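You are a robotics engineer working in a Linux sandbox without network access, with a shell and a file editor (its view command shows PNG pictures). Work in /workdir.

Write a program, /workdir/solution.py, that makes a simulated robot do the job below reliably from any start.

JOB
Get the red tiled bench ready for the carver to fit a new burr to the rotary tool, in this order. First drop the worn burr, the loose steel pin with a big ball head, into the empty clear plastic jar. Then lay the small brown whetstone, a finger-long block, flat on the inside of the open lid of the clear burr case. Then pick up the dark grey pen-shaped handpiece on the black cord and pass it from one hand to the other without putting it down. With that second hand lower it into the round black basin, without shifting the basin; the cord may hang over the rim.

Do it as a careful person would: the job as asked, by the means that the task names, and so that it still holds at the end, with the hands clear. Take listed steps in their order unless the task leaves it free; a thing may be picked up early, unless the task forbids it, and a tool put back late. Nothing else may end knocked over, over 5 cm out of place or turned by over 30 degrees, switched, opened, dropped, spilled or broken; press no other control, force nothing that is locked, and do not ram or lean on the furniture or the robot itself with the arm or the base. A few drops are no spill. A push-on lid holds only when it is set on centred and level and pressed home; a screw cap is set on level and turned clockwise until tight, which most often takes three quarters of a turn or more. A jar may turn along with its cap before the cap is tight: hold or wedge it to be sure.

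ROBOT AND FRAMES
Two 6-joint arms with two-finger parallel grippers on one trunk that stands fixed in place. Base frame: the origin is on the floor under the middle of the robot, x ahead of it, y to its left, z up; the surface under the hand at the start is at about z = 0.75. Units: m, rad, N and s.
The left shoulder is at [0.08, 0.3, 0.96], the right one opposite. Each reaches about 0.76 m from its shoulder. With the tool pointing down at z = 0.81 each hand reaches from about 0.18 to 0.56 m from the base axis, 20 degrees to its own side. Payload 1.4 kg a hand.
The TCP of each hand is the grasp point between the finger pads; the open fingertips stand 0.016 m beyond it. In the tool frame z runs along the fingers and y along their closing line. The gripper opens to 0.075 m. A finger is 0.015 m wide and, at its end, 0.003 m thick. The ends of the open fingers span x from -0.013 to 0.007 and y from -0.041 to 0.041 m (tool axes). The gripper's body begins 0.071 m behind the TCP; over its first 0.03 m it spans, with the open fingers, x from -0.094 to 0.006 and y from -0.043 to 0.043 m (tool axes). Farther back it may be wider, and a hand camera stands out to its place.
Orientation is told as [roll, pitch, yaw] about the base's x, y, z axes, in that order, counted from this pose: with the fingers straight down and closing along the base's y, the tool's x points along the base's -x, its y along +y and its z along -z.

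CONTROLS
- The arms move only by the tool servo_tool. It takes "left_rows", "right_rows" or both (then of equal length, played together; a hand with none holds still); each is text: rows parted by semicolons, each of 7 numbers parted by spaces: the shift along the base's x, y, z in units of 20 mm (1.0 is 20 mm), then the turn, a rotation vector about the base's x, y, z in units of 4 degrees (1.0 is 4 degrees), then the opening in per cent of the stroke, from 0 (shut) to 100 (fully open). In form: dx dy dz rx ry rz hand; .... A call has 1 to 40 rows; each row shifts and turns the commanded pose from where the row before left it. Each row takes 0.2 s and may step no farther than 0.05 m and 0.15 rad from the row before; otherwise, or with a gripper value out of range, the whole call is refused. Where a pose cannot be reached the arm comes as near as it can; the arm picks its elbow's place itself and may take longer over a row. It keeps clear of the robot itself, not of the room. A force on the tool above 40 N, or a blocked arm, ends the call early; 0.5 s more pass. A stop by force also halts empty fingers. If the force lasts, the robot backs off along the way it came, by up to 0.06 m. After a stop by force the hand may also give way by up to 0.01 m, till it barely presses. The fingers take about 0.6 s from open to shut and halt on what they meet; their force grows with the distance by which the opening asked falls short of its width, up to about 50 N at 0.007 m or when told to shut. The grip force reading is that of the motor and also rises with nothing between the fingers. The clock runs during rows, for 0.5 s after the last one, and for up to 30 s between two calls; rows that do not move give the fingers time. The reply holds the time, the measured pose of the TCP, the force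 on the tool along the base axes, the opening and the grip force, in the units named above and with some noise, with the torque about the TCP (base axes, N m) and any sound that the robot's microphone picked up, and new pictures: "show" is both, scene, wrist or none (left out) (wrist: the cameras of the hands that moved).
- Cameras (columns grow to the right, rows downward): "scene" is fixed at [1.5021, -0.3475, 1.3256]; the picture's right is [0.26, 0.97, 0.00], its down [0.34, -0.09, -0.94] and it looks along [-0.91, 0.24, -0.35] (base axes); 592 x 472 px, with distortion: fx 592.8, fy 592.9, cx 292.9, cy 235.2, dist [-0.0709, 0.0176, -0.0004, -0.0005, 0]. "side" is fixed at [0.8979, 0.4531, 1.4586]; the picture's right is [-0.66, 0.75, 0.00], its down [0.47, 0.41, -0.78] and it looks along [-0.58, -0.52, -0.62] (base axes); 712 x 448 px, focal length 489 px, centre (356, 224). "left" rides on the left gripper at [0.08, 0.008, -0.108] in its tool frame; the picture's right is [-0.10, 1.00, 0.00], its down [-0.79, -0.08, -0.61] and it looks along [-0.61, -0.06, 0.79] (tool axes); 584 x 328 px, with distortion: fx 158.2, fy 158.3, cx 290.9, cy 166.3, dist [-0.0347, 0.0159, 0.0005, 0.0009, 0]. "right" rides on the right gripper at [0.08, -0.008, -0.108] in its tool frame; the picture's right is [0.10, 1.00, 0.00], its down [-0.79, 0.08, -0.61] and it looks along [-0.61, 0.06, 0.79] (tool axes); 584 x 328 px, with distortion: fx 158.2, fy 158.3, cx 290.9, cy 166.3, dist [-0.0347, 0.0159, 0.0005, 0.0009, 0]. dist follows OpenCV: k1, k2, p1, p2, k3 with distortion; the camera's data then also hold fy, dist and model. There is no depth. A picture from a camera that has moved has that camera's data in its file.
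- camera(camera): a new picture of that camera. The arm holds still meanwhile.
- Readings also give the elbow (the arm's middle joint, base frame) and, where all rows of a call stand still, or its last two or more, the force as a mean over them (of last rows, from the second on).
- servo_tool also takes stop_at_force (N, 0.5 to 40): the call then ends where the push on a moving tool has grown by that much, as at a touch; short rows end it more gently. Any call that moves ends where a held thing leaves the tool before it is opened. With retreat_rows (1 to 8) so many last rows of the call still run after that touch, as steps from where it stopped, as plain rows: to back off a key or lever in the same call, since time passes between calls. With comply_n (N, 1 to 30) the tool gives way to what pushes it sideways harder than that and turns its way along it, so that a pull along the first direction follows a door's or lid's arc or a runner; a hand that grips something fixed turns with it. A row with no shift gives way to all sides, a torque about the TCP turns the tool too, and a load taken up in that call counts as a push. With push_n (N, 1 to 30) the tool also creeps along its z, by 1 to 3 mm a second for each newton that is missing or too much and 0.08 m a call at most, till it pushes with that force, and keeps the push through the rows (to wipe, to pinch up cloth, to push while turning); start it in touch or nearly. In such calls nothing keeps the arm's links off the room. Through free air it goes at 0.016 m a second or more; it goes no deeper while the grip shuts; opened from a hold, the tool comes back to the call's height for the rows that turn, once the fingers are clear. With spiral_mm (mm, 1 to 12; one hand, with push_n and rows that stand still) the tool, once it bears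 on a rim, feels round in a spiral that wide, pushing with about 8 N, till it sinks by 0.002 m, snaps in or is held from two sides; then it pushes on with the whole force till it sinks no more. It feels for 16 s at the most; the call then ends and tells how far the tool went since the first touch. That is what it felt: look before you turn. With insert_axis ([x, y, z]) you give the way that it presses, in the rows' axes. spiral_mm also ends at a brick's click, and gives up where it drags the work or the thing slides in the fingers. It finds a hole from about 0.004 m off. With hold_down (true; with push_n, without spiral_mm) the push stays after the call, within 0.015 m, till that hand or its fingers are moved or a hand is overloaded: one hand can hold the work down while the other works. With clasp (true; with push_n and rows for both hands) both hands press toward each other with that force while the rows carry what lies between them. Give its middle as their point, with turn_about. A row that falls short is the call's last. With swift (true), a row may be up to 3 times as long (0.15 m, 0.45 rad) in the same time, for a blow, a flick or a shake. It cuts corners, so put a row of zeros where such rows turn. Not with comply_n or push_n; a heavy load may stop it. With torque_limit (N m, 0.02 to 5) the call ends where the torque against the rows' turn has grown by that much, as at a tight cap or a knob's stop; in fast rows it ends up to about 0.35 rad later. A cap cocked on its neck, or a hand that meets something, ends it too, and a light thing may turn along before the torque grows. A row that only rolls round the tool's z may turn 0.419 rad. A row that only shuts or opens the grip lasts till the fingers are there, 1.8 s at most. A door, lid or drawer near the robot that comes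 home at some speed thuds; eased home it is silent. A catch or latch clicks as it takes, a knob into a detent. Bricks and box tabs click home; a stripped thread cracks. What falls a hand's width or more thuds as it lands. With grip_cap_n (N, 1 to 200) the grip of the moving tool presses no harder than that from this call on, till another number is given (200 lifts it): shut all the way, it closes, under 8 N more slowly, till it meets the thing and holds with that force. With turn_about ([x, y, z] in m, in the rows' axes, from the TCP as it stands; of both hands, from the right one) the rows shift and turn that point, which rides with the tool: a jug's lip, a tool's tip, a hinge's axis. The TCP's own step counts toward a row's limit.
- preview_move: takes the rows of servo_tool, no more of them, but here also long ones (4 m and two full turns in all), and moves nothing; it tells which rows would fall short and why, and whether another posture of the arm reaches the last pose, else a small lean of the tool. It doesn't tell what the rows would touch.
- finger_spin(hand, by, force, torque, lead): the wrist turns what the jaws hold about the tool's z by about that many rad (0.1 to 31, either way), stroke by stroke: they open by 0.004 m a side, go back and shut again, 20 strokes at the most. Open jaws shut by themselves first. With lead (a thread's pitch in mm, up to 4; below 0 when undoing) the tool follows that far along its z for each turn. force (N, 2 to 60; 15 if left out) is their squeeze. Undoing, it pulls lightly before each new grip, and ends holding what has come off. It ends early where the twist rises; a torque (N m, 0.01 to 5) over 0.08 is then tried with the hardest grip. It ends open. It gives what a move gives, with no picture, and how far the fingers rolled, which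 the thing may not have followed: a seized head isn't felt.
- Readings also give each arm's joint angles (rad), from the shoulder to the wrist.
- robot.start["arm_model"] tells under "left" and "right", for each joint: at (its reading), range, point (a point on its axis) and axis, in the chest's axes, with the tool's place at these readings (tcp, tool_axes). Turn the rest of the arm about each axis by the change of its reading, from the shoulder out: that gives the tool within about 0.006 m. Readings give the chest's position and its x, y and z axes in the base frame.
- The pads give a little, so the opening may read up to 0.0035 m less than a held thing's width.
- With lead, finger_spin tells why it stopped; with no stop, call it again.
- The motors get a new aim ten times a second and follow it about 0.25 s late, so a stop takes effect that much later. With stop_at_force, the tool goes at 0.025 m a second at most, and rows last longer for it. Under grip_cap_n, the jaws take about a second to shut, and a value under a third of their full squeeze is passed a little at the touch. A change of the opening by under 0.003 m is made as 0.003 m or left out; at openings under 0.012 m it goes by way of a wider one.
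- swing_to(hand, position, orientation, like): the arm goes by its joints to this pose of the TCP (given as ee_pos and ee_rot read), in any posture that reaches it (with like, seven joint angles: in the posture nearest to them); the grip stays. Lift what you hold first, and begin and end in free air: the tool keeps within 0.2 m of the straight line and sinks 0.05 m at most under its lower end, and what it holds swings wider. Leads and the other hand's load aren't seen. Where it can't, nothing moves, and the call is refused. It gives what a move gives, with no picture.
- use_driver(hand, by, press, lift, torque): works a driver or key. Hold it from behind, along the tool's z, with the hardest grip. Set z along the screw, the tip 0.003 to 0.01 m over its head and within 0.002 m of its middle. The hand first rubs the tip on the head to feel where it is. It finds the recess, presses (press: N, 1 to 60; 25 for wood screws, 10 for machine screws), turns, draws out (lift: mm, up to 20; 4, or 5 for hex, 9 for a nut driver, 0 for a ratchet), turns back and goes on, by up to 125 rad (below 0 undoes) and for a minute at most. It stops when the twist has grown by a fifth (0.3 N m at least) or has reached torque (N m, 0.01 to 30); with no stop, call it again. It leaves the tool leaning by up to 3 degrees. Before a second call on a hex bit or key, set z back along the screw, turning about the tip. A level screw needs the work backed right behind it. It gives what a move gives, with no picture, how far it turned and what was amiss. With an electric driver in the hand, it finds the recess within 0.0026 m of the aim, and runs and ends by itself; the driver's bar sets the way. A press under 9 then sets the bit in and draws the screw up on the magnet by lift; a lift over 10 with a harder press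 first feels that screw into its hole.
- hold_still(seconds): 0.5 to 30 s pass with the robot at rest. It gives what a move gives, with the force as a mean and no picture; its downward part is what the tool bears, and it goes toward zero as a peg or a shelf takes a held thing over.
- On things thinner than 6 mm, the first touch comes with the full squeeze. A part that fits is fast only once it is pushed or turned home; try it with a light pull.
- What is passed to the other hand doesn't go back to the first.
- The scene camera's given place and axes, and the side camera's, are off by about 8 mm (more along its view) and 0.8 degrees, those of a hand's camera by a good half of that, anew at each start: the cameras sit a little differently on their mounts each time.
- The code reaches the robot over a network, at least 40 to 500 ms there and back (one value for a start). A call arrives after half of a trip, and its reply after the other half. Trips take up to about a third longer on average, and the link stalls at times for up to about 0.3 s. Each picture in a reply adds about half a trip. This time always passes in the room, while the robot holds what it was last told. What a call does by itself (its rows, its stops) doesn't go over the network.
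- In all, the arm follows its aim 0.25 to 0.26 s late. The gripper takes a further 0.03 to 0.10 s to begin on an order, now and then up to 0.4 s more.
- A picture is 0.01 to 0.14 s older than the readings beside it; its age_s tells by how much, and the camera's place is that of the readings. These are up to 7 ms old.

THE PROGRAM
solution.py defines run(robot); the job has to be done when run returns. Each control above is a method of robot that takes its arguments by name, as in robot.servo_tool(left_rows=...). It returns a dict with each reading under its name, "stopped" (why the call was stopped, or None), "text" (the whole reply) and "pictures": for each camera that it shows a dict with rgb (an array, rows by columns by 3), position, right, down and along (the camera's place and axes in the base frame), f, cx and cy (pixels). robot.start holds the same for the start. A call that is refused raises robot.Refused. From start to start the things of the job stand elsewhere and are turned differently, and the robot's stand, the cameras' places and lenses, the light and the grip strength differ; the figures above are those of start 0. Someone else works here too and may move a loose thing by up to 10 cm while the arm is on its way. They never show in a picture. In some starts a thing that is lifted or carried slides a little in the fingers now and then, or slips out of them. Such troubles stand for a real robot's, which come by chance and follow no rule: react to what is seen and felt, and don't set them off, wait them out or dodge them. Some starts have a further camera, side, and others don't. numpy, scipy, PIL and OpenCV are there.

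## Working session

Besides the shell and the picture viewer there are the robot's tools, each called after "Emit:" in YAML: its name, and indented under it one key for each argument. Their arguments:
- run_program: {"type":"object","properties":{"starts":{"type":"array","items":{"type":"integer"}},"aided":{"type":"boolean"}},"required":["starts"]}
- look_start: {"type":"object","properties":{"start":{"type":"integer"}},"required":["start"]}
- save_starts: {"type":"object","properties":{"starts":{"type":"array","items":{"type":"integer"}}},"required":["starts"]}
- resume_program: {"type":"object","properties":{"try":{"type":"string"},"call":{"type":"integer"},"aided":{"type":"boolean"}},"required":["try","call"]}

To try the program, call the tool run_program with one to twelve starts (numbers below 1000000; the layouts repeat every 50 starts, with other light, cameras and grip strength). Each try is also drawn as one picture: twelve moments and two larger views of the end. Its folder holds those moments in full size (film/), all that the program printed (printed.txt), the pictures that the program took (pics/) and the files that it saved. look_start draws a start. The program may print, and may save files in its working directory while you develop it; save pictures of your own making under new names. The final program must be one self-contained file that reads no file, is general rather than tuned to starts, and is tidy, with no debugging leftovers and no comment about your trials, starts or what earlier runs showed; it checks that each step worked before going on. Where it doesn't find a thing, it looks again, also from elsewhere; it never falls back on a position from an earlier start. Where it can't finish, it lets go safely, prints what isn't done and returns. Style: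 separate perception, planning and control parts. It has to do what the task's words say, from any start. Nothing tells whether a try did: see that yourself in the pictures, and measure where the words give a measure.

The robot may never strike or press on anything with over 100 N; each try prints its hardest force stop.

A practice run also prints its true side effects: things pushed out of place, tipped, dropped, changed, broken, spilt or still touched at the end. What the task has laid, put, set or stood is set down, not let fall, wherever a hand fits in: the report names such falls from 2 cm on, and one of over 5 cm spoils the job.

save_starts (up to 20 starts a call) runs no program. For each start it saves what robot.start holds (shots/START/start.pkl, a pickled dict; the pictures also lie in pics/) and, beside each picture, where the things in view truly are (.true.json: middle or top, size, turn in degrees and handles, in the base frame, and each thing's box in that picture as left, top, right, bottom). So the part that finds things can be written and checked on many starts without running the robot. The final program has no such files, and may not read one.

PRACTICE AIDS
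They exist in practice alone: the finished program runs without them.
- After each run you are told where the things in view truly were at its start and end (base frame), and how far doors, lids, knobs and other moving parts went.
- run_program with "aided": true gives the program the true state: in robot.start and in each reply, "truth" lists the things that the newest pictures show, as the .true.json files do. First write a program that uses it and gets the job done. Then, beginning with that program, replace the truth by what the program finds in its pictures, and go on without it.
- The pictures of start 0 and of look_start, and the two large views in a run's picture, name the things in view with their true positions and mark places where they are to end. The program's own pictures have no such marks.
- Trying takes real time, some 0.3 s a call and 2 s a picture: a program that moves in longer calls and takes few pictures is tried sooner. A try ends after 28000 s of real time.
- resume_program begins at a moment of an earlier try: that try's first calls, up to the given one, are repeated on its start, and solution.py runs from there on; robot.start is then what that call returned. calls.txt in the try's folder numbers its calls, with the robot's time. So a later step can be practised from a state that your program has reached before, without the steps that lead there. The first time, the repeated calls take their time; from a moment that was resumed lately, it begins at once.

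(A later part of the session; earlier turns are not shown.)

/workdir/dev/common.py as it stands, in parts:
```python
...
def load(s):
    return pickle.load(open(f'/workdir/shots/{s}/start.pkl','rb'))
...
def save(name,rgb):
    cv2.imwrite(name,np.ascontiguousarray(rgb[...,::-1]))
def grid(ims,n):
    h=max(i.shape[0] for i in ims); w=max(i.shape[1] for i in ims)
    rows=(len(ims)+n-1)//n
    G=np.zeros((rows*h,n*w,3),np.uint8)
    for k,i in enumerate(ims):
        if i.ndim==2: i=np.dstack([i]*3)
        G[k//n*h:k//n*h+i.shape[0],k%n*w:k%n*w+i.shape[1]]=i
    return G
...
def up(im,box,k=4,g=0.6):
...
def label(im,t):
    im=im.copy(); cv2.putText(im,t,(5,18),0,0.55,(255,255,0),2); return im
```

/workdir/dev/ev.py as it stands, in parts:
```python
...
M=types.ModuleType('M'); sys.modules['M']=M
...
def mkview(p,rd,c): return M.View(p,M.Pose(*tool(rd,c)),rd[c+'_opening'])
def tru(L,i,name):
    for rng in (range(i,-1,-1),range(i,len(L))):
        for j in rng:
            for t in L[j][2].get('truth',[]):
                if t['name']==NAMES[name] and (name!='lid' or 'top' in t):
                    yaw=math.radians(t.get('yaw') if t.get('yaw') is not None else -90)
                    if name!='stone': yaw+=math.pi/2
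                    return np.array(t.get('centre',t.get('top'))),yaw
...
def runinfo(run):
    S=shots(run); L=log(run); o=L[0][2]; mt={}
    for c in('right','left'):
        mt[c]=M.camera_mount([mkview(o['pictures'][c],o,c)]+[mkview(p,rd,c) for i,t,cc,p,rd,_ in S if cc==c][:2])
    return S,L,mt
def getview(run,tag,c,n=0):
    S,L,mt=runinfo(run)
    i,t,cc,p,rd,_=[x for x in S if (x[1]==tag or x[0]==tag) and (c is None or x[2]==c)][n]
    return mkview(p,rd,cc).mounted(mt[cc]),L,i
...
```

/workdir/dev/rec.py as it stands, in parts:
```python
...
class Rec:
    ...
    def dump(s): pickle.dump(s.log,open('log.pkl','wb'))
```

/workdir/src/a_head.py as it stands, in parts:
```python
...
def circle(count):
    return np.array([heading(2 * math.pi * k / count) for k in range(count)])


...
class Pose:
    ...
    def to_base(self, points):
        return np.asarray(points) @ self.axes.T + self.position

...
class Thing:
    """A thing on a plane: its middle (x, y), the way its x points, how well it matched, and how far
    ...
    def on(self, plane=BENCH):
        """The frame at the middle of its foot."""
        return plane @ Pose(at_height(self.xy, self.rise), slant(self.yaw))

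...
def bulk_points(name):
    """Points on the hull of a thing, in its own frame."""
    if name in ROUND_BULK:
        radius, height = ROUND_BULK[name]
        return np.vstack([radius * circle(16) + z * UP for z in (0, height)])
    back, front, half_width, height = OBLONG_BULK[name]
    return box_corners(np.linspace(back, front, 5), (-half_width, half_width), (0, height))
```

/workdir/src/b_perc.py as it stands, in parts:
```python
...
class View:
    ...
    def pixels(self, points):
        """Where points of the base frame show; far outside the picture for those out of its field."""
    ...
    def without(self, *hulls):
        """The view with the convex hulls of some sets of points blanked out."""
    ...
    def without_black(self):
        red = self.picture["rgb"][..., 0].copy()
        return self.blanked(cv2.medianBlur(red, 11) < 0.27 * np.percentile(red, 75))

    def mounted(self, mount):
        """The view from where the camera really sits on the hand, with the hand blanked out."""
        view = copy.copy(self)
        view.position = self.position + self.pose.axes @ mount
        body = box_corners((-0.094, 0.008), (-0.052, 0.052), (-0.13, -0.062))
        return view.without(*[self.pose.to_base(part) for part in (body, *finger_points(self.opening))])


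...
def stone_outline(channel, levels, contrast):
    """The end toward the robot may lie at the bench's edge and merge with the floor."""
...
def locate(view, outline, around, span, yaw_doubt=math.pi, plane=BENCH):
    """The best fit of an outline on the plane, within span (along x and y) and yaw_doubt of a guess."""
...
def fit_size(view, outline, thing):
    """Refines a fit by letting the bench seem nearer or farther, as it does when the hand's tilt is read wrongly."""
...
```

```bash
cd /workdir; cat src/e_job.py; cat dev/ev.py dev/brief.py dev/sub.py
```

```text
# ----------------------------------------------------------------------------------------------
# The job
# ----------------------------------------------------------------------------------------------

class Job:
    """The steps. Each may be called again after a setback, and then goes on from how things stand."""

    LOOKS = 6
    AGREEMENT = 0.008
    SEATING_SQUEEZE = 6
    OTHER_VANTAGES = [(0.0, 0.0, 0.0), (-0.08, 0.0, 0.02), (0.0, -0.1, 0.02), (0.0, 0.1, 0.02), (0.08, 0.0, 0.02)]

    def __init__(self, robot):
        link = Link(robot)
        self.arms = {side: Arm(link, side) for side in (-1, 1)}
        self.start_views = {side: arm.view_of(robot.start) for side, arm in self.arms.items()}
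        self.scene = Scene()
        self.second_hand = None
        self.passed = False

    def arm_near(self, name):
        return self.arms[1 if self.scene.things[name].xy[1] > 0 else -1]

    def rest(self, arm):
        arm.travel(plan_rest(arm.side), height=BENCH_Z + 0.18)

    def approach(self, arm, goal):
        """Goes to a goal; the whetstone, which is heavy and breaks, is carried no higher than it has to be."""
        if arm.is_near(goal):
            arm.move(arm.corrected(goal), step=0.015)
        elif arm.grip is STONE_GRIP:
            points = np.vstack([hand_points(arm.opening), arm.held.to_base(bulk_points("stone"))])
            arm.pass_through(plan_low_carry(arm.pose, goal, points, self.scene.others("stone")), step=0.02)
        else:
            arm.travel(goal)

    # Looking

    def survey_with(self, arm, thorough):
        views = []
        for pose in plan_survey(arm.side, arm.reach, thorough):
            arm.travel(pose)
            views.append(arm.snapshot())
        self.rest(arm)
        return views

    def survey(self):
        """Finds how the cameras sit on the hands, and where the things are."""
        views = {side: [] for side in self.arms}
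        for thorough in (False, True):
            for side, arm in self.arms.items():
                arm.set_opening(STROKE)
                taken = self.survey_with(arm, thorough)
                arm.mount = camera_mount([self.start_views[side]] + taken)
                views[side] += [view.mounted(arm.mount) for view in taken]
            for name in OUTLINES:
                holder = {"burr": "jar", "stone": "lid"}.get(name)
                sides = [self.arm_near(holder).side] if holder in self.scene.things else views
                self.scene.search(name, [view for side in sides for view in views[side]])
            missing = [name for name in OUTLINES if name not in self.scene.things and name != "bottle"]
            if not missing:
                return
        raise Setback("not found: " + ", ".join(missing))

    def spot(self, arm, name):
        """Looks for a thing from above where it was, then from around there, then all over the bench."""
        for shift in self.OTHER_VANTAGES:
            arm.travel(plan_vantage(name, self.scene.things[name], arm.reach, shift))
            if self.scene.track(name, arm.look()):
                return True
        return self.scene.search(name, [view.mounted(arm.mount) for view in self.survey_with(arm, True)])

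    def find(self, arm, name):
        if not self.spot(arm, name):
            raise Setback(f"the {name} is nowhere to be seen")

    def confirm(self, arm, name, holder, in_place):
        """Looks from several sides for a thing in its holder, and failing that on the bench around it."""
        for shift in self.OTHER_VANTAGES[:4]:
            arm.travel(plan_vantage(holder, self.scene.things[holder], arm.reach, shift))
            view = arm.look()
            if self.scene.track(holder, view) and in_place(view):
                return
        if self.spot(arm, name):
            raise Setback(f"the {name} has missed the {holder}")
        print(f"The {name} can't be made out at the {holder}, but it isn't on the bench either.")

    def home_in(self, arm, name, plan, vantage, look):
        """Plans a pose for a thing and looks from close to it, until two looks in a row agree."""
        goal = plan(self.scene.things[name])
        for _ in range(self.LOOKS):
            self.approach(arm, arm.reach.eased(vantage(goal)))
            before, thing = self.scene.things[name], self.scene.track(name, look())
            if thing is None:
                self.find(arm, name)
                goal = plan(self.scene.things[name])
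                continue
            swung = abs(wrapped(thing.yaw - before.yaw, math.pi))
            goal = plan(thing) if thing.apart(before) > 0.02 or swung > 0.2 else carried_along(goal, before, thing)
            if thing.apart(before) < self.AGREEMENT and swung < 0.2:
                return goal
        raise Setback(f"the looks at the {name} don't agree")

    def check_unmoved(self, name, view, leeway):
        if self.scene.has_left(name, view, leeway):
            raise Setback(f"the {name} has moved")

    def look_past_load(self, arm):
        """A view with the held thing blanked out, after noting how far it has slid in the fingers."""
        arm.check_hold()
        view = arm.look()
        arm.held = slid_in_hand(view, arm.grip.name, arm.held)
        return view.without((view.pose @ arm.held).to_base(bulk_points(arm.grip.name)))

    # Picking

    def pick(self, arm, grip):
        name = grip.name
        self.find(arm, name)
        grasp = self.home_in(arm, name, lambda thing: plan_grasp(grip, thing, arm.reach, self.scene.others(name, "burr")),
                             lambda goal: goal.shifted(slant(self.scene.things[name].yaw) @ grip.look_from), arm.look)
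        thing = self.scene.things[name]
        arm.set_opening(grip.opening)
        arm.settle(grasp.shifted(grip.look_from[2] * UP))
        arm.feel_down(grasp)
        self.check_unmoved(name, arm.look(), 0.02 if name != "handpiece" else 0.05)
        arm.close_on(grip, in_hand(grasp, thing))
        arm.move(arm.aim.shifted(0.035 * UP), step=0.008)
        self.look_past_load(arm)

    def recover(self):
        """After a setback: an empty hand opens and withdraws, and what it lost is looked for below it."""
        if all(arm.holding for arm in self.arms.values()):
            self.leave_handpiece_to(self.second_hand)
        for arm in sorted(self.arms.values(), key=lambda arm: arm.holding):
            if arm.holding:
                arm.move(arm.reach.eased(arm.aim.shifted(0.035 * UP)))
                continue
            if arm.grip:
                self.scene.things[arm.grip.name].xy = (arm.pose @ arm.held).position[:2]
                arm.release()
            arm.move(arm.reach.eased(arm.aim.backed_off(0.04)))
            arm.set_opening(STROKE)
            self.rest(arm)

    def let_go(self):
        """Sets down what is still held where it was taken from, and withdraws the hands."""
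        for arm in self.arms.values():
            if arm.holding:
                grip = arm.grip
                spot = plan_grasp(grip, self.scene.things[grip.name], arm.reach, {})
                arm.travel(spot.shifted(0.04 * UP))
                arm.feel_down(spot, spare=0.03)
                arm.release()
        self.recover()

    # The steps

    def burr_into_jar(self):
        arm = self.arm_near("jar")
        if not arm.holding:
            self.pick(arm, BURR_GRIP)
        self.find(arm, "jar")
        drop = self.home_in(arm, "jar", lambda jar: plan_burr_drop(arm.held, jar, arm.reach, self.scene.others("jar")),
                            lambda goal: goal.shifted((0.015, 0, 0.05)), lambda: self.look_past_load(arm))
        arm.settle(drop.shifted(0.035 * UP))
        arm.settle(drop, within=0.005, rounds=2)
        self.check_unmoved("jar", self.look_past_load(arm), 0.015)
        arm.release()
        arm.move(arm.aim.shifted(0.04 * UP))
        seen = self.scene.burr_in_jar(arm.look())
        arm.set_opening(STROKE)
        self.scene.things["burr"].xy = self.scene.things["jar"].xy
        if not seen:
            self.confirm(arm, "burr", "jar", self.scene.burr_in_jar)
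        del self.scene.things["burr"]
        self.rest(arm)

    def stone_onto_lid(self):
        things = self.scene.things
        arm = self.arm_near("lid")
        if not arm.holding:
            self.find(arm, "lid")
            if self.scene.stone_on_lid(arm.look()):
                return self.rest(arm)
            self.pick(arm, STONE_GRIP)
        arm.squeeze = arm.FULL_SQUEEZE
        lay = self.home_in(arm, "lid",
                           lambda lid: plan_stone_laying(arm.held, arm.pose, lid, arm.reach, self.scene.others("stone")),
                           lambda goal: beside_lid(goal, things["lid"]), lambda: self.look_past_load(arm))
        arm.settle(beside_lid(lay, things["lid"]), within=0.005, rounds=1)
        arm.move(arm.corrected(lay.shifted(0.022 * UP)), step=0.015)
        arm.squeeze = self.SEATING_SQUEEZE
        arm.feel_down(lay)
        self.check_unmoved("lid", self.look_past_load(arm), 0.02)
        things["stone"] = Thing(things["lid"].xy, things["lid"].yaw + math.pi / 2)
        arm.release()
        arm.move(arm.reach.eased(arm.aim.shifted(0.05 * UP)))
        arm.set_opening(STROKE)
        self.confirm(arm, "stone", "lid", self.scene.stone_on_lid)
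        self.rest(arm)

    def reach_for(self, giver, taker):
        """Brings the second hand's open fingers round the handpiece, sighting it anew at each stage."""
        handpiece = giver.pose @ giver.held
        taker.travel(plan_take(handpiece, taker.side).backed_off(TAKE_STANDOFFS[0]), height=BENCH_Z + 0.2)
        span = 0.045
        for standoff in TAKE_STANDOFFS + (0.0,) * 3:
            taker.settle(plan_take(handpiece, taker.side).backed_off(standoff), within=0.003 + 0.1 * standoff)
            giver.check_hold()
            seen = sight_handpiece(taker.look(), handpiece, span)
            if seen is None:
                if span > 0.02 and standoff < TAKE_STANDOFFS[0]:
                    break
                continue
            handpiece, span = seen, 0.018
            offset = taker.pose.to_local(plan_take(handpiece, taker.side).position)
            if (np.abs(offset) < (0.005, 0.004, 0.006)).all():
                return handpiece
        raise Setback("the second hand can't make out the handpiece")

    def pass_handpiece(self, giver, taker):
        things = self.scene.things
        offer = plan_offer(giver.held, things["handpiece"], taker.side, giver.reach, taker.reach,
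                           self.scene.others("handpiece"))
        giver.move(giver.reach.eased(giver.corrected(giver.pose.raised_to(BENCH_Z + 0.1))))
        giver.move(giver.corrected(offer), step=0.012)
        giver.settle(offer, within=0.004)
        giver.check_hold()
        handpiece = self.reach_for(giver, taker)
        taker.close_on(FRONT_GRIP, taker.pose.inverse @ squared_up(handpiece, taker.pose))
        giver.move(giver.aim.towards(giver.pose, 0.6))
        taker.move(taker.aim.shifted(0.012 * UP))
        taker.check_hold()
        self.leave_handpiece_to(taker)
        taker.check_hold()

    def leave_handpiece_to(self, taker):
        giver = self.arms[-taker.side]
        giver.release()
        self.passed = True
        giver.move(giver.aim.backed_off(0.07))
        self.rest(giver)

    def handpiece_into_basin(self):
        things = self.scene.things
        if self.second_hand is None:
            self.second_hand = self.arms[1 if things["basin"].xy[1] > things["handpiece"].xy[1] else -1]
        taker = self.second_hand
        giver = self.arms[-taker.side]
        if not self.passed:
            if not giver.holding:
                self.pick(giver, REAR_GRIP)
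            self.pass_handpiece(giver, taker)
        elif not taker.holding:
            self.pick(taker, FRONT_GRIP)
        lowered = self.home_in(taker, "basin", lambda basin: plan_lowering(taker.held, basin, taker.reach, {"basin": basin}),
                               lambda goal: goal.shifted((0.02, 0, 0.125)), lambda: self.look_past_load(taker))
        taker.settle(lowered.shifted(0.1 * UP), within=0.004, rounds=2)
        taker.move(taker.corrected(lowered.shifted(0.055 * UP)), step=0.008)
        taker.settle(lowered.shifted(0.045 * UP), within=0.003, rounds=2)
        taker.move(taker.corrected(lowered.shifted(0.025 * UP)), step=0.008)
        taker.feel_down(lowered, load=2.0)
        taker.check_hold()
        taker.release()
        taker.move(taker.aim.backed_off(0.09))
        taker.set_opening(STROKE)
        things["handpiece"] = Thing(things["basin"].xy)
        self.confirm(taker, "handpiece", "basin", self.scene.handpiece_in_basin)
        self.rest(taker)


def attempt(what, action):
    """Whether an action went through without a setback."""
    try:
        action()
    except Setback as setback:
        print(f"Setback in {what}: {setback}.")
        return False
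    return True


def run(robot):
    job = Job(robot)
    steps = [("finding the things", job.survey),
             ("dropping the burr into the jar", job.burr_into_jar),
             ("laying the whetstone on the lid", job.stone_onto_lid),
             ("passing the handpiece and lowering it into the basin", job.handpiece_into_basin)]
    for index, (what, step) in enumerate(steps):
        for _ in range(6):
            if attempt(what, step):
                break
            attempt("withdrawing", job.recover)
        else:
            attempt("letting go", job.let_go)
            print("Not done: " + "; ".join(what for what, _ in steps[index:]) + ".")
            return
    print("Done.")
import sys,time,math,functools,types; sys.path.insert(0,'/workdir/dev')
from common import *
M=types.ModuleType('M'); sys.modules['M']=M
exec(''.join(open(f'/workdir/src/{n}.py').read() for n in('a_head','b_perc')),M.__dict__)
NAMES={'burr':'round burr','jar':'plastic jar','stone':'small whetstone','lid':'burr case lid','handpiece':'rotary handpiece','basin':'black rubber basin','bottle':'glue bottle'}
def mkview(p,rd,c): return M.View(p,M.Pose(*tool(rd,c)),rd[c+'_opening'])
def tru(L,i,name):
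    for rng in (range(i,-1,-1),range(i,len(L))):
        for j in rng:
            for t in L[j][2].get('truth',[]):
                if t['name']==NAMES[name] and (name!='lid' or 'top' in t):
                    yaw=math.radians(t.get('yaw') if t.get('yaw') is not None else -90)
                    if name!='stone': yaw+=math.pi/2
                    return np.array(t.get('centre',t.get('top'))),yaw
def draw(view,outline,th,col=(0,255,0),im=None,plane=None):
    im=view.picture['rgb'].copy() if im is None else im
    F=th.on(plane or M.BENCH)
    for e in outline.edges:
        for z in e.levels:
            P=(e.inner+e.outer)/2
            for u,v in view.pixels(F.to_base(np.c_[P,np.full(len(P),z)])):
                if abs(u)<2000 and abs(v)<2000: cv2.circle(im,(int(round(u)),int(round(v))),0,col,-1)
    return im
@functools.lru_cache(4)
def runinfo(run):
    S=shots(run); L=log(run); o=L[0][2]; mt={}
    for c in('right','left'):
        mt[c]=M.camera_mount([mkview(o['pictures'][c],o,c)]+[mkview(p,rd,c) for i,t,cc,p,rd,_ in S if cc==c][:2])
    return S,L,mt
def getview(run,tag,c,n=0):
    S,L,mt=runinfo(run)
    i,t,cc,p,rd,_=[x for x in S if (x[1]==tag or x[0]==tag) and (c is None or x[2]==c)][n]
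    return mkview(p,rd,cc).mounted(mt[cc]),L,i
RUNS5=[f'005_start{s}' for s in (0,2,3,6,10,19,22,26)]
def allviews(runs):
    for run in runs:
        S,L,mt=runinfo(run)
        for i,t,cc,p,rd,_ in S:
            if cc in('left','right'): yield run,i,t,mkview(p,rd,cc).mounted(mt[cc]),L
import sys,glob,re
for d in sorted(glob.glob(f'/workdir/runs/{sys.argv[1]}*'),key=lambda d:int(d.split('start')[-1])):
    try: N=open(d+'/notes.txt').read().splitlines()
    except FileNotFoundError: print(d,'no notes'); continue
    out=[]
    for l in N:
        if 'STOP' in l or '!!' in l or 'reach' in l.split(' ',2)[-1] and 'out of' in l or 'Trace' in l or 'Error' in l or 'sound' in l or 'heard' in l: out.append(l[:130])
    none=[l.split()[0]+l.split()[2] for l in N if 'NONE' in l or 'sight None' in l]
    sh=[l.split()[-1] for l in N if ' shows ' in l]
    op=[l.split()[-1] for l in N if l.split()[1:2]==['op']]
    print(d.split('/')[-1],N[-1],'shows',*sh,'op',op[:1],op[-1:],'none',*none[:8])
    for l in out[:10]:
        if 'Done.' not in l: print('   ',l)
def sub(f,a,b):
    f={'H':'src/a_head.py','P':'src/b_perc.py','C':'src/c_plan.py','D':'src/d_ctrl.py','J':'src/e_job.py','T':'dev/tail.py'}.get(f,f)
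    s=open(f).read(); assert s.count(a)==1,(f,a[:60],s.count(a)); open(f,'w').write(s.replace(a,b))
def between(f,a,z,b):
    f={'H':'src/a_head.py','P':'src/b_perc.py','C':'src/c_plan.py','D':'src/d_ctrl.py','J':'src/e_job.py','T':'dev/tail.py'}.get(f,f)
    s=open(f).read(); assert s.count(a)==1,(f,a[:60],s.count(a)); i=s.index(a); j=len(s) if z is None else s.index(z,i+1)
    open(f,'w').write(s[:i]+b+s[j:])
```

```bash
cd /workdir; cat dev/common.py; grep -n "stone" runs/011_start7/notes.txt | head -40; ls runs; cat > dev/t1.py <<'E'
from ev import *
ims=[]
for run,c in (('011_start7',54),('011_start7',64)):
    v,L,i=getview(run,c,None)
    t=tru(L,i,'stone'); px=v.pixels(t[0][None])[0]; x,y=int(px[0]),int(px[1])
    rgb=v.picture['rgb']; ims.append(rgb)
save('/tmp/a.png',grid([up(i,2) for i in ims],1))
E
python dev/t1.py
```

```text
import pickle, json, glob, os, numpy as np, cv2
def load(s):
    return pickle.load(open(f'/workdir/shots/{s}/start.pkl','rb'))
def truth(s):
    out={}
    for f in sorted(glob.glob(f'/workdir/shots/{s}/pics/*.true.json')):
        for t in json.load(open(f))['things']:
            k=t['name']+('_top' if 'top' in t else '')
            out.setdefault(k,t)
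    return out
def starts():
    return sorted(int(x) for x in os.listdir('/workdir/shots'))
def save(name,rgb):
    cv2.imwrite(name,np.ascontiguousarray(rgb[...,::-1]))
def grid(ims,n):
    h=max(i.shape[0] for i in ims); w=max(i.shape[1] for i in ims)
    rows=(len(ims)+n-1)//n
    G=np.zeros((rows*h,n*w,3),np.uint8)
    for k,i in enumerate(ims):
        if i.ndim==2: i=np.dstack([i]*3)
        G[k//n*h:k//n*h+i.shape[0],k%n*w:k%n*w+i.shape[1]]=i
    return G
from scipy.spatial.transform import Rotation as Rot
def camR(p): return np.column_stack([p['right'],p['down'],p['along']])
def proj(p,X,R=None,C=None):
    R=camR(p) if R is None else R; C=np.asarray(p['position']) if C is None else C
    Y=(np.asarray(X,float)-C)@R
    x=Y[...,0]/Y[...,2]; y=Y[...,1]/Y[...,2]
    k1,k2,p1,p2,k3=p.get('dist',[0]*5)
    r2=x*x+y*y; s=1+k1*r2+k2*r2*r2+k3*r2**3
    xd=x*s+2*p1*x*y+p2*(r2+2*x*x); yd=y*s+p1*(r2+2*y*y)+2*p2*x*y
    return np.stack([p['cx']+p['f']*xd,p['cy']+p.get('fy',p['f'])*yd],-1)
def ortho(p,x0,x1,y0,y1,res=0.001,z=0.75,R=None,C=None):
    xs=np.arange(x0,x1,res); ys=np.arange(y0,y1,res)
    X=np.stack(list(np.meshgrid(xs,ys,indexing='ij'))+[np.full((len(xs),len(ys)),z)],-1)
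    uv=proj(p,X,R,C).astype(np.float32)
    R=camR(p) if R is None else R; C=np.asarray(p['position']) if C is None else C
    Y=(X-C)@R
    bad=(Y[...,2]<=0)|(np.hypot(Y[...,0],Y[...,1])>2.3*Y[...,2])
    uv[bad]=-10
    return cv2.remap(p['rgb'],uv[...,0],uv[...,1],cv2.INTER_CUBIC)
def up(im,box,k=4,g=0.6):
    x0,y0,x1,y1=box
    im=cv2.resize(im[y0:y1,x0:x1],None,fx=k,fy=k,interpolation=cv2.INTER_CUBIC)
    im=(255*(im/255.)**g).astype(np.uint8)
    for x in range((x0+19)//20*20,x1,20):
        cv2.line(im,(int((x-x0+.5)*k),0),(int((x-x0+.5)*k),8),(255,255,0)); cv2.putText(im,str(x),(int((x-x0)*k)-12,20),0,0.4,(255,255,0))
    for y in range((y0+19)//20*20,y1,20):
        cv2.line(im,(0,int((y-y0+.5)*k)),(8,int((y-y0+.5)*k)),(255,255,0)); cv2.putText(im,str(y),(10,int((y-y0)*k)+5),0,0.4,(255,255,0))
    return im
def ray(p,uv):
    K=np.array([[p['f'],0,p['cx']],[0,p.get('fy',p['f']),p['cy']],[0,0,1]])
    n=cv2.undistortPointsIter(np.array(uv,float).reshape(-1,1,2),K,np.array(p.get('dist',[0.]*5),float),None,None,(3,50,1e-9)).reshape(-1,2)
    return np.c_[n,np.ones(len(n))]@camR(p).T
DOWN=np.diag([-1.,1.,-1.])
def tool(o,side):
    return np.array(o[side+'_ee_pos']),Rot.from_euler('xyz',o[side+'_ee_rot']).as_matrix()@DOWN

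def log(run):
    if isinstance(run,str) and not run.startswith('/'): run=glob.glob(f'/workdir/runs/{run}')[0]
    return pickle.load(open(run+'/log.pkl','rb'))
def shots(run):
    out=[]
    for i,(n,k,o) in enumerate(log(run)):
        if i==0: continue
        for c,p in o.get('pictures',{}).items(): out.append((i,k.get('tag',''),c,p,k.get('reading',o),o))
    return out
def label(im,t):
    im=im.copy(); cv2.putText(im,t,(5,18),0,0.55,(255,255,0),2); return im
8:12 search stone [0.488 0.368] 81 s=0.82 rise=0 err=[ 3. -4.] -7
20:52 track stone pick/find/spot [0.471 0.371] 74 s=0.90 rise=0 err=[-14.  -1.] -14
21:54 track stone pick/home_in NONE
22:56 track stone pick/home_in/find/spot NONE
23:58 track stone pick/home_in/find/spot [0.54  0.402] 62 s=0.76 rise=0 err=[ -4. -10.] -9
24:60 track stone pick/home_in NONE
25:62 track stone pick/home_in/find/spot [0.538 0.416] 67 s=0.98 rise=0 err=[-6.  4.] -4
26:64 track stone pick/home_in NONE
27:66 track stone pick/home_in/find/spot [0.536 0.416] 66 s=0.98 rise=0 err=[-8.  4.] -5
28:68 track stone pick/home_in NONE
29:70 track stone pick/home_in/find/spot [0.535 0.416] 66 s=0.98 rise=0 err=[-9.  4.] -5
30:72 track stone pick/home_in NONE
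31:74 track stone pick/home_in/find/spot [0.535 0.416] 66 s=0.98 rise=0 err=[-9.  4.] -5
32:76 track stone pick/home_in NONE
33:78 track stone pick/home_in/find/spot [0.536 0.416] 66 s=0.98 rise=0 err=[-8.  4.] -5
34:78 !! Setback in laying the whetstone on the lid: the looks at the stone don't agree.
37:89 track stone pick/find/spot [0.536 0.416] 66 s=0.98 rise=0 err=[-8.  4.] -5
38:91 track stone pick/home_in NONE
39:93 track stone pick/home_in/find/spot [0.536 0.416] 66 s=0.98 rise=0 err=[-8.  4.] -5
40:95 track stone pick/home_in NONE
41:97 track stone pick/home_in/find/spot [0.535 0.416] 66 s=0.98 rise=0 err=[-9.  4.] -5
42:99 track stone pick/home_in NONE
43:101 track stone pick/home_in/find/spot [0.535 0.416] 66 s=0.98 rise=0 err=[-9.  4.] -5
44:103 track stone pick/home_in NONE
45:105 track stone pick/home_in/find/spot [0.536 0.416] 66 s=0.98 rise=0 err=[-8.  4.] -5
46:107 track stone pick/home_in NONE
47:109 track stone pick/home_in/find/spot [0.535 0.416] 66 s=0.98 rise=0 err=[-9.  4.] -5
48:111 track stone pick/home_in NONE
49:113 track stone pick/home_in/find/spot [0.536 0.416] 66 s=0.98 rise=0 err=[-8.  4.] -5
50:113 !! Setback in laying the whetstone on the lid: the looks at the stone don't agree.
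53:124 track stone pick/find/spot [0.536 0.417] 66 s=0.98 rise=0 err=[-8.  5.] -5
54:126 track stone pick/home_in NONE
55:128 track stone pick/home_in/find/spot [0.535 0.416] 66 s=0.98 rise=0 err=[-9.  4.] -5
56:130 track stone pick/home_in NONE
57:132 track stone pick/home_in/find/spot [0.535 0.416] 67 s=0.98 rise=0 err=[-9.  4.] -4
58:134 track stone pick/home_in NONE
59:136 track stone pick/home_in/find/spot [0.536 0.416] 66 s=0.98 rise=0 err=[-8.  4.] -5
60:138 track stone pick/home_in NONE
61:140 track stone pick/home_in/find/spot [0.535 0.416] 67 s=0.98 rise=0 err=[-9.  4.] -4
62:142 track stone pick/home_in NONE
003_start1
004_start1
004_start19
005_start0
005_start10
005_start19
005_start2
005_start22
005_start26
005_start3
005_start6
006_start50
006_start56
007_start50
007_start56
008_start50
008_start56
009_start1
009_start4
009_start5
009_start7
009_start8
009_start9
010_start1
010_start11
010_start12
010_start13
010_start14
010_start15
010_start4
010_start7
011_start14
011_start15
011_start16
011_start17
011_start18
011_start7Traceback (most recent call last):
  File "/workdir/dev/t1.py", line 7, in <module>
    save('/tmp/a.png',grid([up(i,2) for i in ims],1))
                            ~~^^^^^
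  File "/workdir/dev/common.py", line 43, in up
    x0,y0,x1,y1=box
    ^^^^^^^^^^^
TypeError: cannot unpack non-iterable int object
```

```bash
cd /workdir; cat > dev/t1.py <<'E'
from ev import *
ims=[]
for run,c in (('011_start7',54),('011_start7',64),('011_start7',62),('011_start7',56)):
    v,L,i=getview(run,c,None)
    rgb=v.picture['rgb']; ims.append(label(rgb,str(c)))
save('/tmp/a.png',grid(ims,2))
E
python dev/t1.py
```

```text
(no output)
```

View /tmp/a.png

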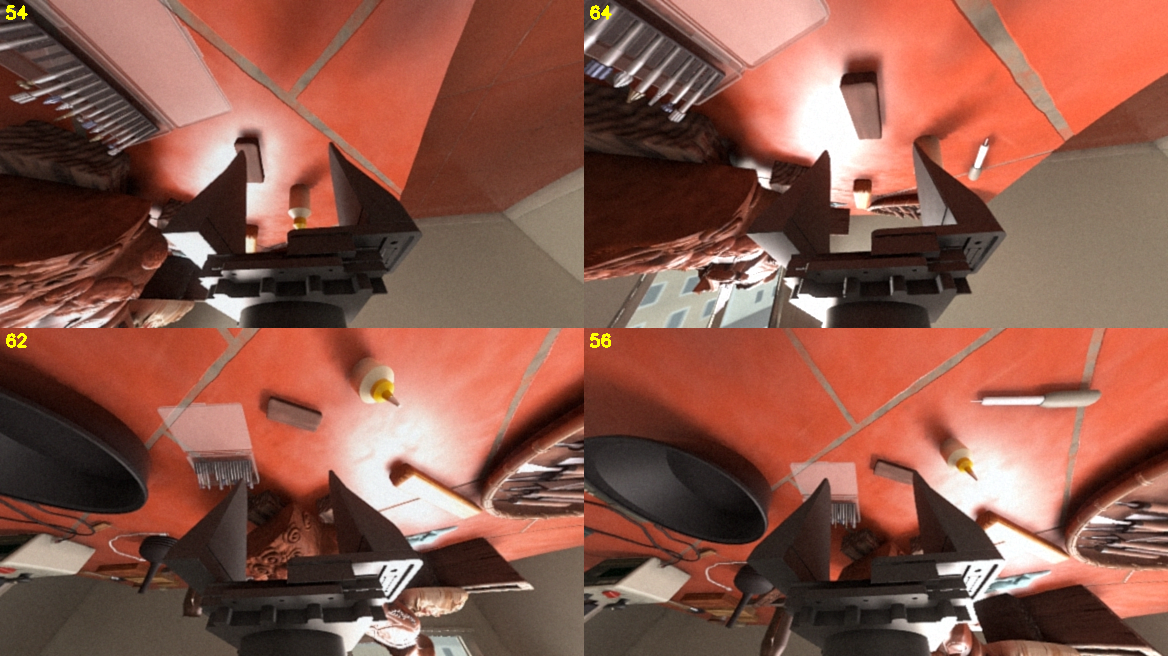

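```bash
cd /workdir; cat > dev/t_brown.py <<'E'
from ev import *
import glob,os
from multiprocessing import Pool
def chans(v,raw):
    c=v.channels
    red=-c['dark']; pale=c['pale']
    c['b45']=np.minimum(pale,-0.45)-red
    c['b30']=np.minimum(pale,-0.3)-red
    c['b60']=np.minimum(pale,-0.6)-red
    c['b45_9']=np.minimum(pale,-0.45)-0.7*red
CH=['dull','b30','b45','b60','b45_9']
def job(run):
    out=[]
    S,L,mt=runinfo(run)
    seen=0
    for i,t,cc,p,rd,_ in S:
        if cc!='left': continue
        kind='survey' if 'survey' in t and 'stone' not in t else 'vant' if 'stone_onto_lid/pick/find' in t else 'near' if t.endswith('stone_onto_lid/pick/home_in') else None
        if not kind: continue
        seen+=1
        if seen>9: break
        v=mkview(p,rd,cc).mounted(mt[cc]); chans(v,p)
        c,yaw=tru(L,i,'stone')
        if np.linalg.norm(c[:2]-v.position[:2])>0.22: continue
        lid=tru(L,i,'lid'); bot=tru(L,i,'bottle')
        hulls=[M.Thing(lid[0][:2],lid[1]).on().to_base(M.bulk_points('lid'))]
        if bot: hulls.append(M.Thing(bot[0][:2]).on().to_base(M.bulk_points('bottle')))
        v=v.without(*hulls)
        tr=[];fa=[]
        vb=v.without_black().without(M.Thing(c[:2],yaw).on().to_base(M.bulk_points('stone')*(1.3,1.6,1.3)))
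        for ch in CH:
            o=M.stone_outline(ch,(0.0,M.STONE_HEIGHT),0.25)
            th=M.fit_size(v,o,M.locate(v,o,M.Thing(c[:2],yaw),0.03,0.4)); tr.append(th.score)
            if kind=='near': f=M.locate(vb,o,M.Thing(c[:2]),0.13)
            else: f=M.locate(vb,o,M.Thing(np.array([0.415,np.clip(v.position[1],0,0.25)])),(0.185,0.28))
            fa.append((f.score,f.xy))
        out.append((run,i,kind,tr,fa))
    return out
if __name__=='__main__':
    runs=[os.path.basename(d) for d in sorted(glob.glob('/workdir/runs/*')) if os.path.basename(d)[:3] in('008','009','010','011')]
    with Pool(2) as P: R=sum(P.map(job,runs),[])
    pickle.dump(R,open('/tmp/brown.pkl','wb'))
    for kind in('survey','vant','near'):
        T=np.array([r[3] for r in R if r[2]==kind]); F=np.array([[f[0] for f in r[4]] for r in R if r[2]==kind])
        print(kind,len(T),CH)
        for q in(0,10,25,50): print(' true p',q,np.percentile(T,q,axis=0).round(2))
        for q in(100,90,50): print(' false p',q,np.percentile(F,q,axis=0).round(2))
E
time python dev/t_brown.py
```

```text
survey 66 ['dull', 'b30', 'b45', 'b60', 'b45_9']
 true p 0 [0.35 0.35 0.35 0.35 0.35]
 true p 10 [0.35 0.35 0.35 0.35 0.35]
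 true p 25 [0.43 0.43 0.43 0.41 0.42]
 true p 50 [0.67 0.69 0.69 0.67 0.67]
 false p 100 [0.85 0.84 0.88 0.88 0.74]
 false p 90 [0.62 0.62 0.6  0.59 0.6 ]
 false p 50 [0.55 0.55 0.55 0.54 0.54]
vant 26 ['dull', 'b30', 'b45', 'b60', 'b45_9']
 true p 0 [0.35 0.35 0.35 0.35 0.35]
 true p 10 [0.78 0.79 0.79 0.73 0.77]
 true p 25 [0.88 0.89 0.9  0.88 0.85]
 true p 50 [0.95 0.95 0.95 0.92 0.93]
 false p 100 [0.65 0.65 0.65 0.65 0.61]
 false p 90 [0.59 0.59 0.59 0.58 0.57]
 false p 50 [0.53 0.53 0.53 0.53 0.52]
near 39 ['dull', 'b30', 'b45', 'b60', 'b45_9']
 true p 0 [0.53 0.56 0.54 0.51 0.52]
 true p 10 [0.55 0.83 0.85 0.8  0.75]
 true p 25 [0.77 0.87 0.9  0.89 0.84]
 true p 50 [0.89 0.92 0.93 0.93 0.88]
 false p 100 [0.65 0.66 0.65 0.63 0.64]
 false p 90 [0.61 0.61 0.6  0.59 0.59]
 false p 50 [0.54 0.54 0.54 0.54 0.54]
real	0m48.366s
user	1m27.835s
sys	0m6.615s
```

```bash
cd /workdir; cat > dev/t1.py <<'E'
from ev import *
R=pickle.load(open('/tmp/brown.pkl','rb'))
ims=[]
for run,i,kind,tr,fa in R:
    if (kind!='survey' and tr[2]<0.8) or fa[2][0]>0.64:
        print(run,i,kind,np.round(tr,2),[round(f[0],2) for f in fa],fa[2][1].round(3))
        v,L,_=getview(run,i,None)
        im=v.picture['rgb'].copy(); c,yaw=tru(L,i,'stone')
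        cv2.circle(im,tuple(v.pixels(c[None])[0].astype(int)),3,(0,255,0),1)
        cv2.circle(im,tuple(v.pixels(np.r_[fa[2][1],0.757][None])[0].astype(int)),5,(0,255,255),1)
        ims.append(label(im,f'{run} {i}'))
save('/tmp/a.png',grid(ims[:9],3))
E
python dev/t1.py
```

```text
008_start50 70 vant [0.97 0.98 0.96 0.89 0.95] [0.63, 0.65, 0.65, 0.65, 0.61] [0.268 0.506]
008_start56 11 survey [0.35 0.35 0.35 0.35 0.35] [0.74, 0.84, 0.88, 0.88, 0.71] [0.601 0.44 ]
009_start4 60 vant [0.78 0.78 0.78 0.73 0.79] [0.49, 0.54, 0.54, 0.53, 0.52] [0.244 0.194]
009_start4 62 vant [0.35 0.35 0.35 0.35 0.35] [0.52, 0.52, 0.51, 0.5, 0.5] [0.571 0.145]
009_start9 9 survey [0.52 0.52 0.52 0.52 0.5 ] [0.65, 0.66, 0.66, 0.65, 0.64] [0.298 0.392]
010_start11 52 near [0.71 0.72 0.72 0.73 0.69] [0.55, 0.55, 0.55, 0.54, 0.54] [0.34 0.36]
010_start12 31 survey [0.95 0.96 0.94 0.92 0.87] [0.72, 0.72, 0.7, 0.67, 0.67] [ 0.522 -0.163]
010_start14 31 survey [0.5  0.5  0.5  0.49 0.49] [0.85, 0.82, 0.79, 0.77, 0.74] [ 0.453 -0.187]
010_start4 54 vant [0.75 0.75 0.77 0.68 0.75] [0.54, 0.54, 0.52, 0.52, 0.52] [0.271 0.299]
011_start14 50 near [0.68 0.66 0.62 0.62 0.64] [0.46, 0.42, 0.45, 0.45, 0.44] [0.186 0.341]
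011_start14 56 near [0.9  0.89 0.89 0.89 0.86] [0.65, 0.66, 0.65, 0.63, 0.64] [0.207 0.301]
011_start14 58 near [0.55 0.56 0.54 0.51 0.52] [0.43, 0.43, 0.43, 0.43, 0.41] [0.245 0.217]
011_start17 31 survey [0.94 0.95 0.9  0.86 0.84] [0.79, 0.76, 0.71, 0.68, 0.72] [ 0.51  -0.194]
011_start18 9 survey [0.98 0.98 0.98 0.95 0.97] [0.67, 0.67, 0.67, 0.67, 0.66] [0.311 0.378]
011_start7 54 near [0.56 0.66 0.67 0.68 0.62] [0.5, 0.51, 0.51, 0.49, 0.48] [0.446 0.297]
```

View /tmp/a.png

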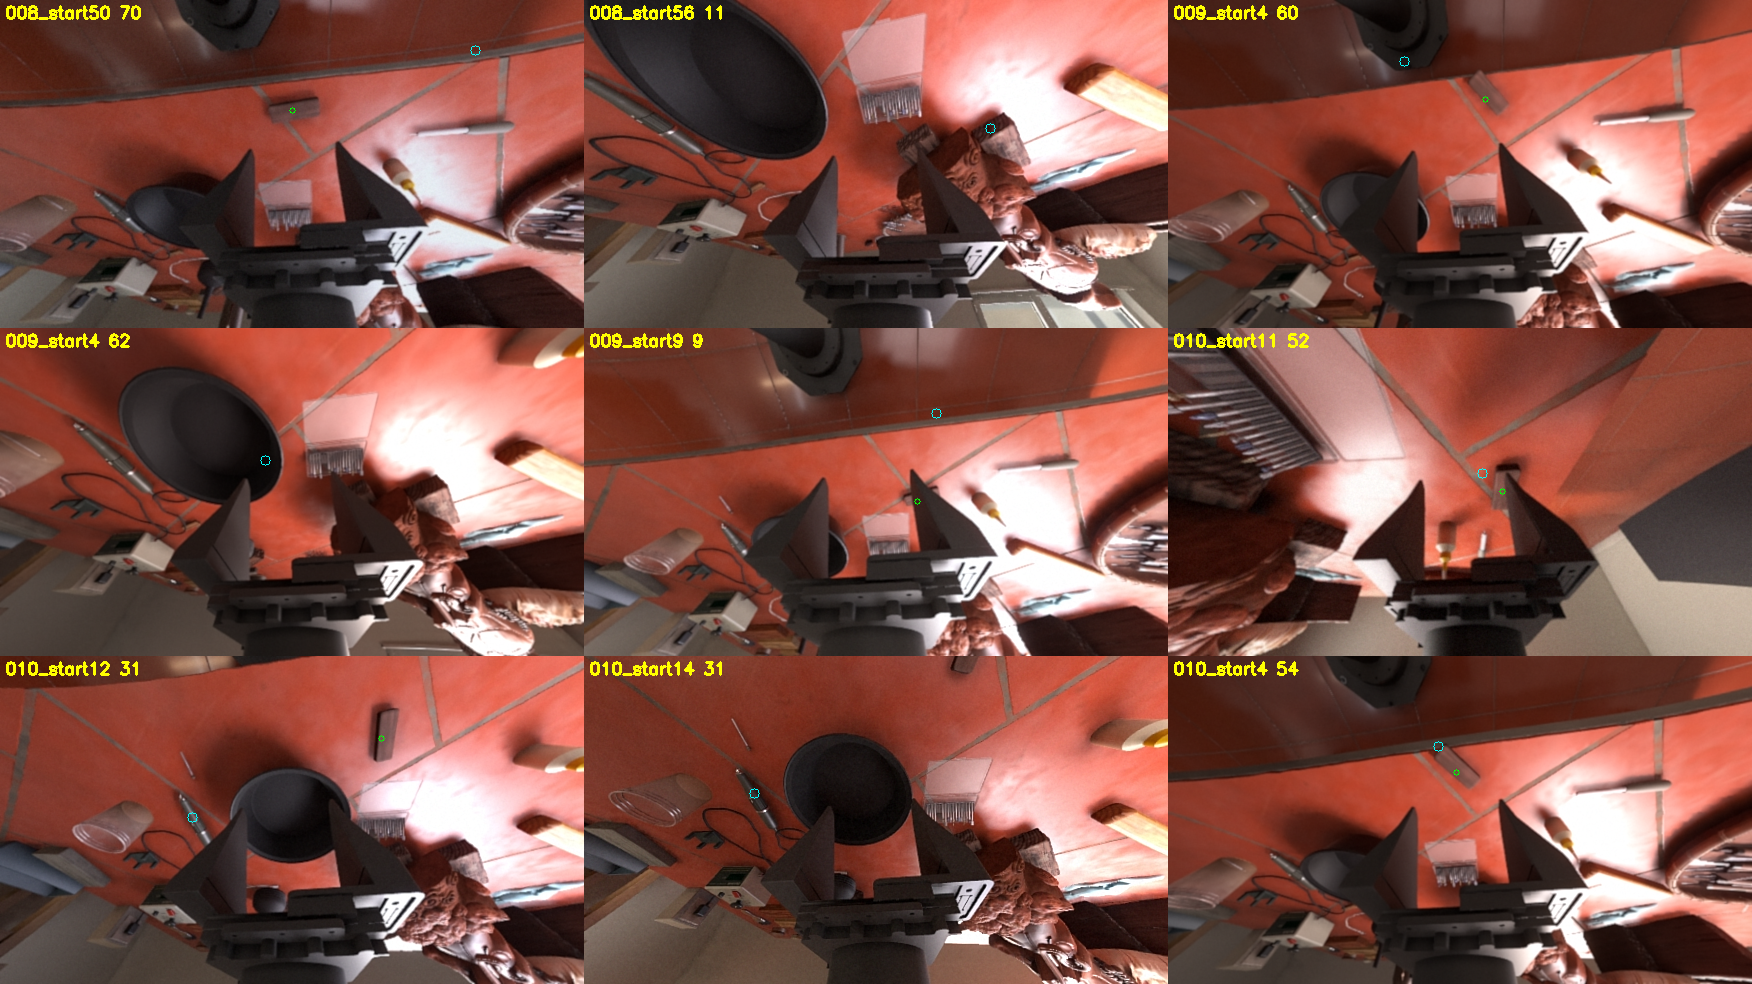

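```bash
cd /workdir; grep -n "stone" runs/011_start14/notes.txt | cut -c1-120 | head -30; cat > dev/t1.py <<'E'
from ev import *
ims=[]
for c in (48,50,52,54,56,58):
    try: v,L,i=getview('011_start14',c,None)
    except IndexError: continue
    ims.append(label(v.picture['rgb'],str(c)))
save('/tmp/a.png',grid(ims,3))
E
python dev/t1.py
```

```text
8:12 search stone [0.252 0.214] -16 s=0.77 rise=0 err=[-14.   6.] -0
20:48 track stone pick/find/spot [0.246 0.219] -16 s=0.93 rise=0 err=[-20.  11.] 0
21:50 track stone pick/home_in [0.26  0.218] -15 s=0.80 rise=0 err=[-6. 10.] 1
22:52 track stone pick/home_in [0.249 0.222] -12 s=0.85 rise=0 err=[-17.  14.] 4
23:54 track stone pick/home_in [0.264 0.217] -19 s=0.84 rise=0 err=[-2.  9.] -3
24:56 track stone pick/home_in [0.238 0.227] -15 s=0.90 rise=0 err=[-28.  19.] 1
25:58 track stone pick/home_in [0.262 0.217] -15 s=0.79 rise=0 err=[-4.  9.] 1
26:60 track stone pick/home_in [0.244 0.223] -13 s=0.87 rise=0 err=[-22.  15.] 3
27:60 !! Setback in laying the whetstone on the lid: the looks at the stone don't agree.
30:71 track stone pick/find/spot [0.244 0.22 ] -15 s=0.91 rise=0 err=[-22.  12.] 1
31:73 track stone pick/home_in [0.263 0.217] -15 s=0.79 rise=0 err=[-3.  9.] 1
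32:75 track stone pick/home_in [0.243 0.224] -13 s=0.87 rise=0 err=[-23.  16.] 3
33:77 track stone pick/home_in [0.266 0.216] -18 s=0.85 rise=0 err=[0. 8.] -2
34:79 track stone pick/home_in [0.24  0.226] -18 s=0.90 rise=0 err=[-26.  18.] -2
35:81 track stone pick/home_in [0.26  0.217] -15 s=0.80 rise=0 err=[-6.  9.] 1
36:83 track stone pick/home_in [0.242 0.224] -17 s=0.87 rise=0 err=[-24.  16.] -1
37:83 !! Setback in laying the whetstone on the lid: the looks at the stone don't agree.
40:94 track stone pick/find/spot [0.244 0.221] -15 s=0.90 rise=0 err=[-22.  13.] 1
41:96 track stone pick/home_in [0.262 0.217] -15 s=0.79 rise=0 err=[-4.  9.] 1
42:98 track stone pick/home_in [0.25  0.222] -16 s=0.87 rise=0 err=[-16.  14.] -0
43:100 track stone pick/home_in [0.264 0.217] -18 s=0.81 rise=0 err=[-2.  9.] -2
44:102 track stone pick/home_in [0.24  0.227] -16 s=0.92 rise=0 err=[-26.  19.] -0
45:104 track stone pick/home_in [0.262 0.217] -18 s=0.80 rise=0 err=[-4.  9.] -2
46:106 track stone pick/home_in [0.239 0.226] -15 s=0.89 rise=0 err=[-27.  18.] 1
47:106 !! Setback in laying the whetstone on the lid: the looks at the stone don't agree.
50:117 track stone pick/find/spot [0.243 0.22 ] -14 s=0.89 rise=0 err=[-23.  12.] 2
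51:119 track stone pick/home_in [0.263 0.216] -15 s=0.79 rise=0 err=[-3.  8.] 1
52:121 track stone pick/home_in [0.248 0.222] -17 s=0.86 rise=0 err=[-18.  14.] -1
53:123 track stone pick/home_in [0.267 0.216] -18 s=0.84 rise=0 err=[1. 8.] -2
54:125 track stone pick/home_in [0.24  0.226] -17 s=0.92 rise=0 err=[-26.  18.] -1
```

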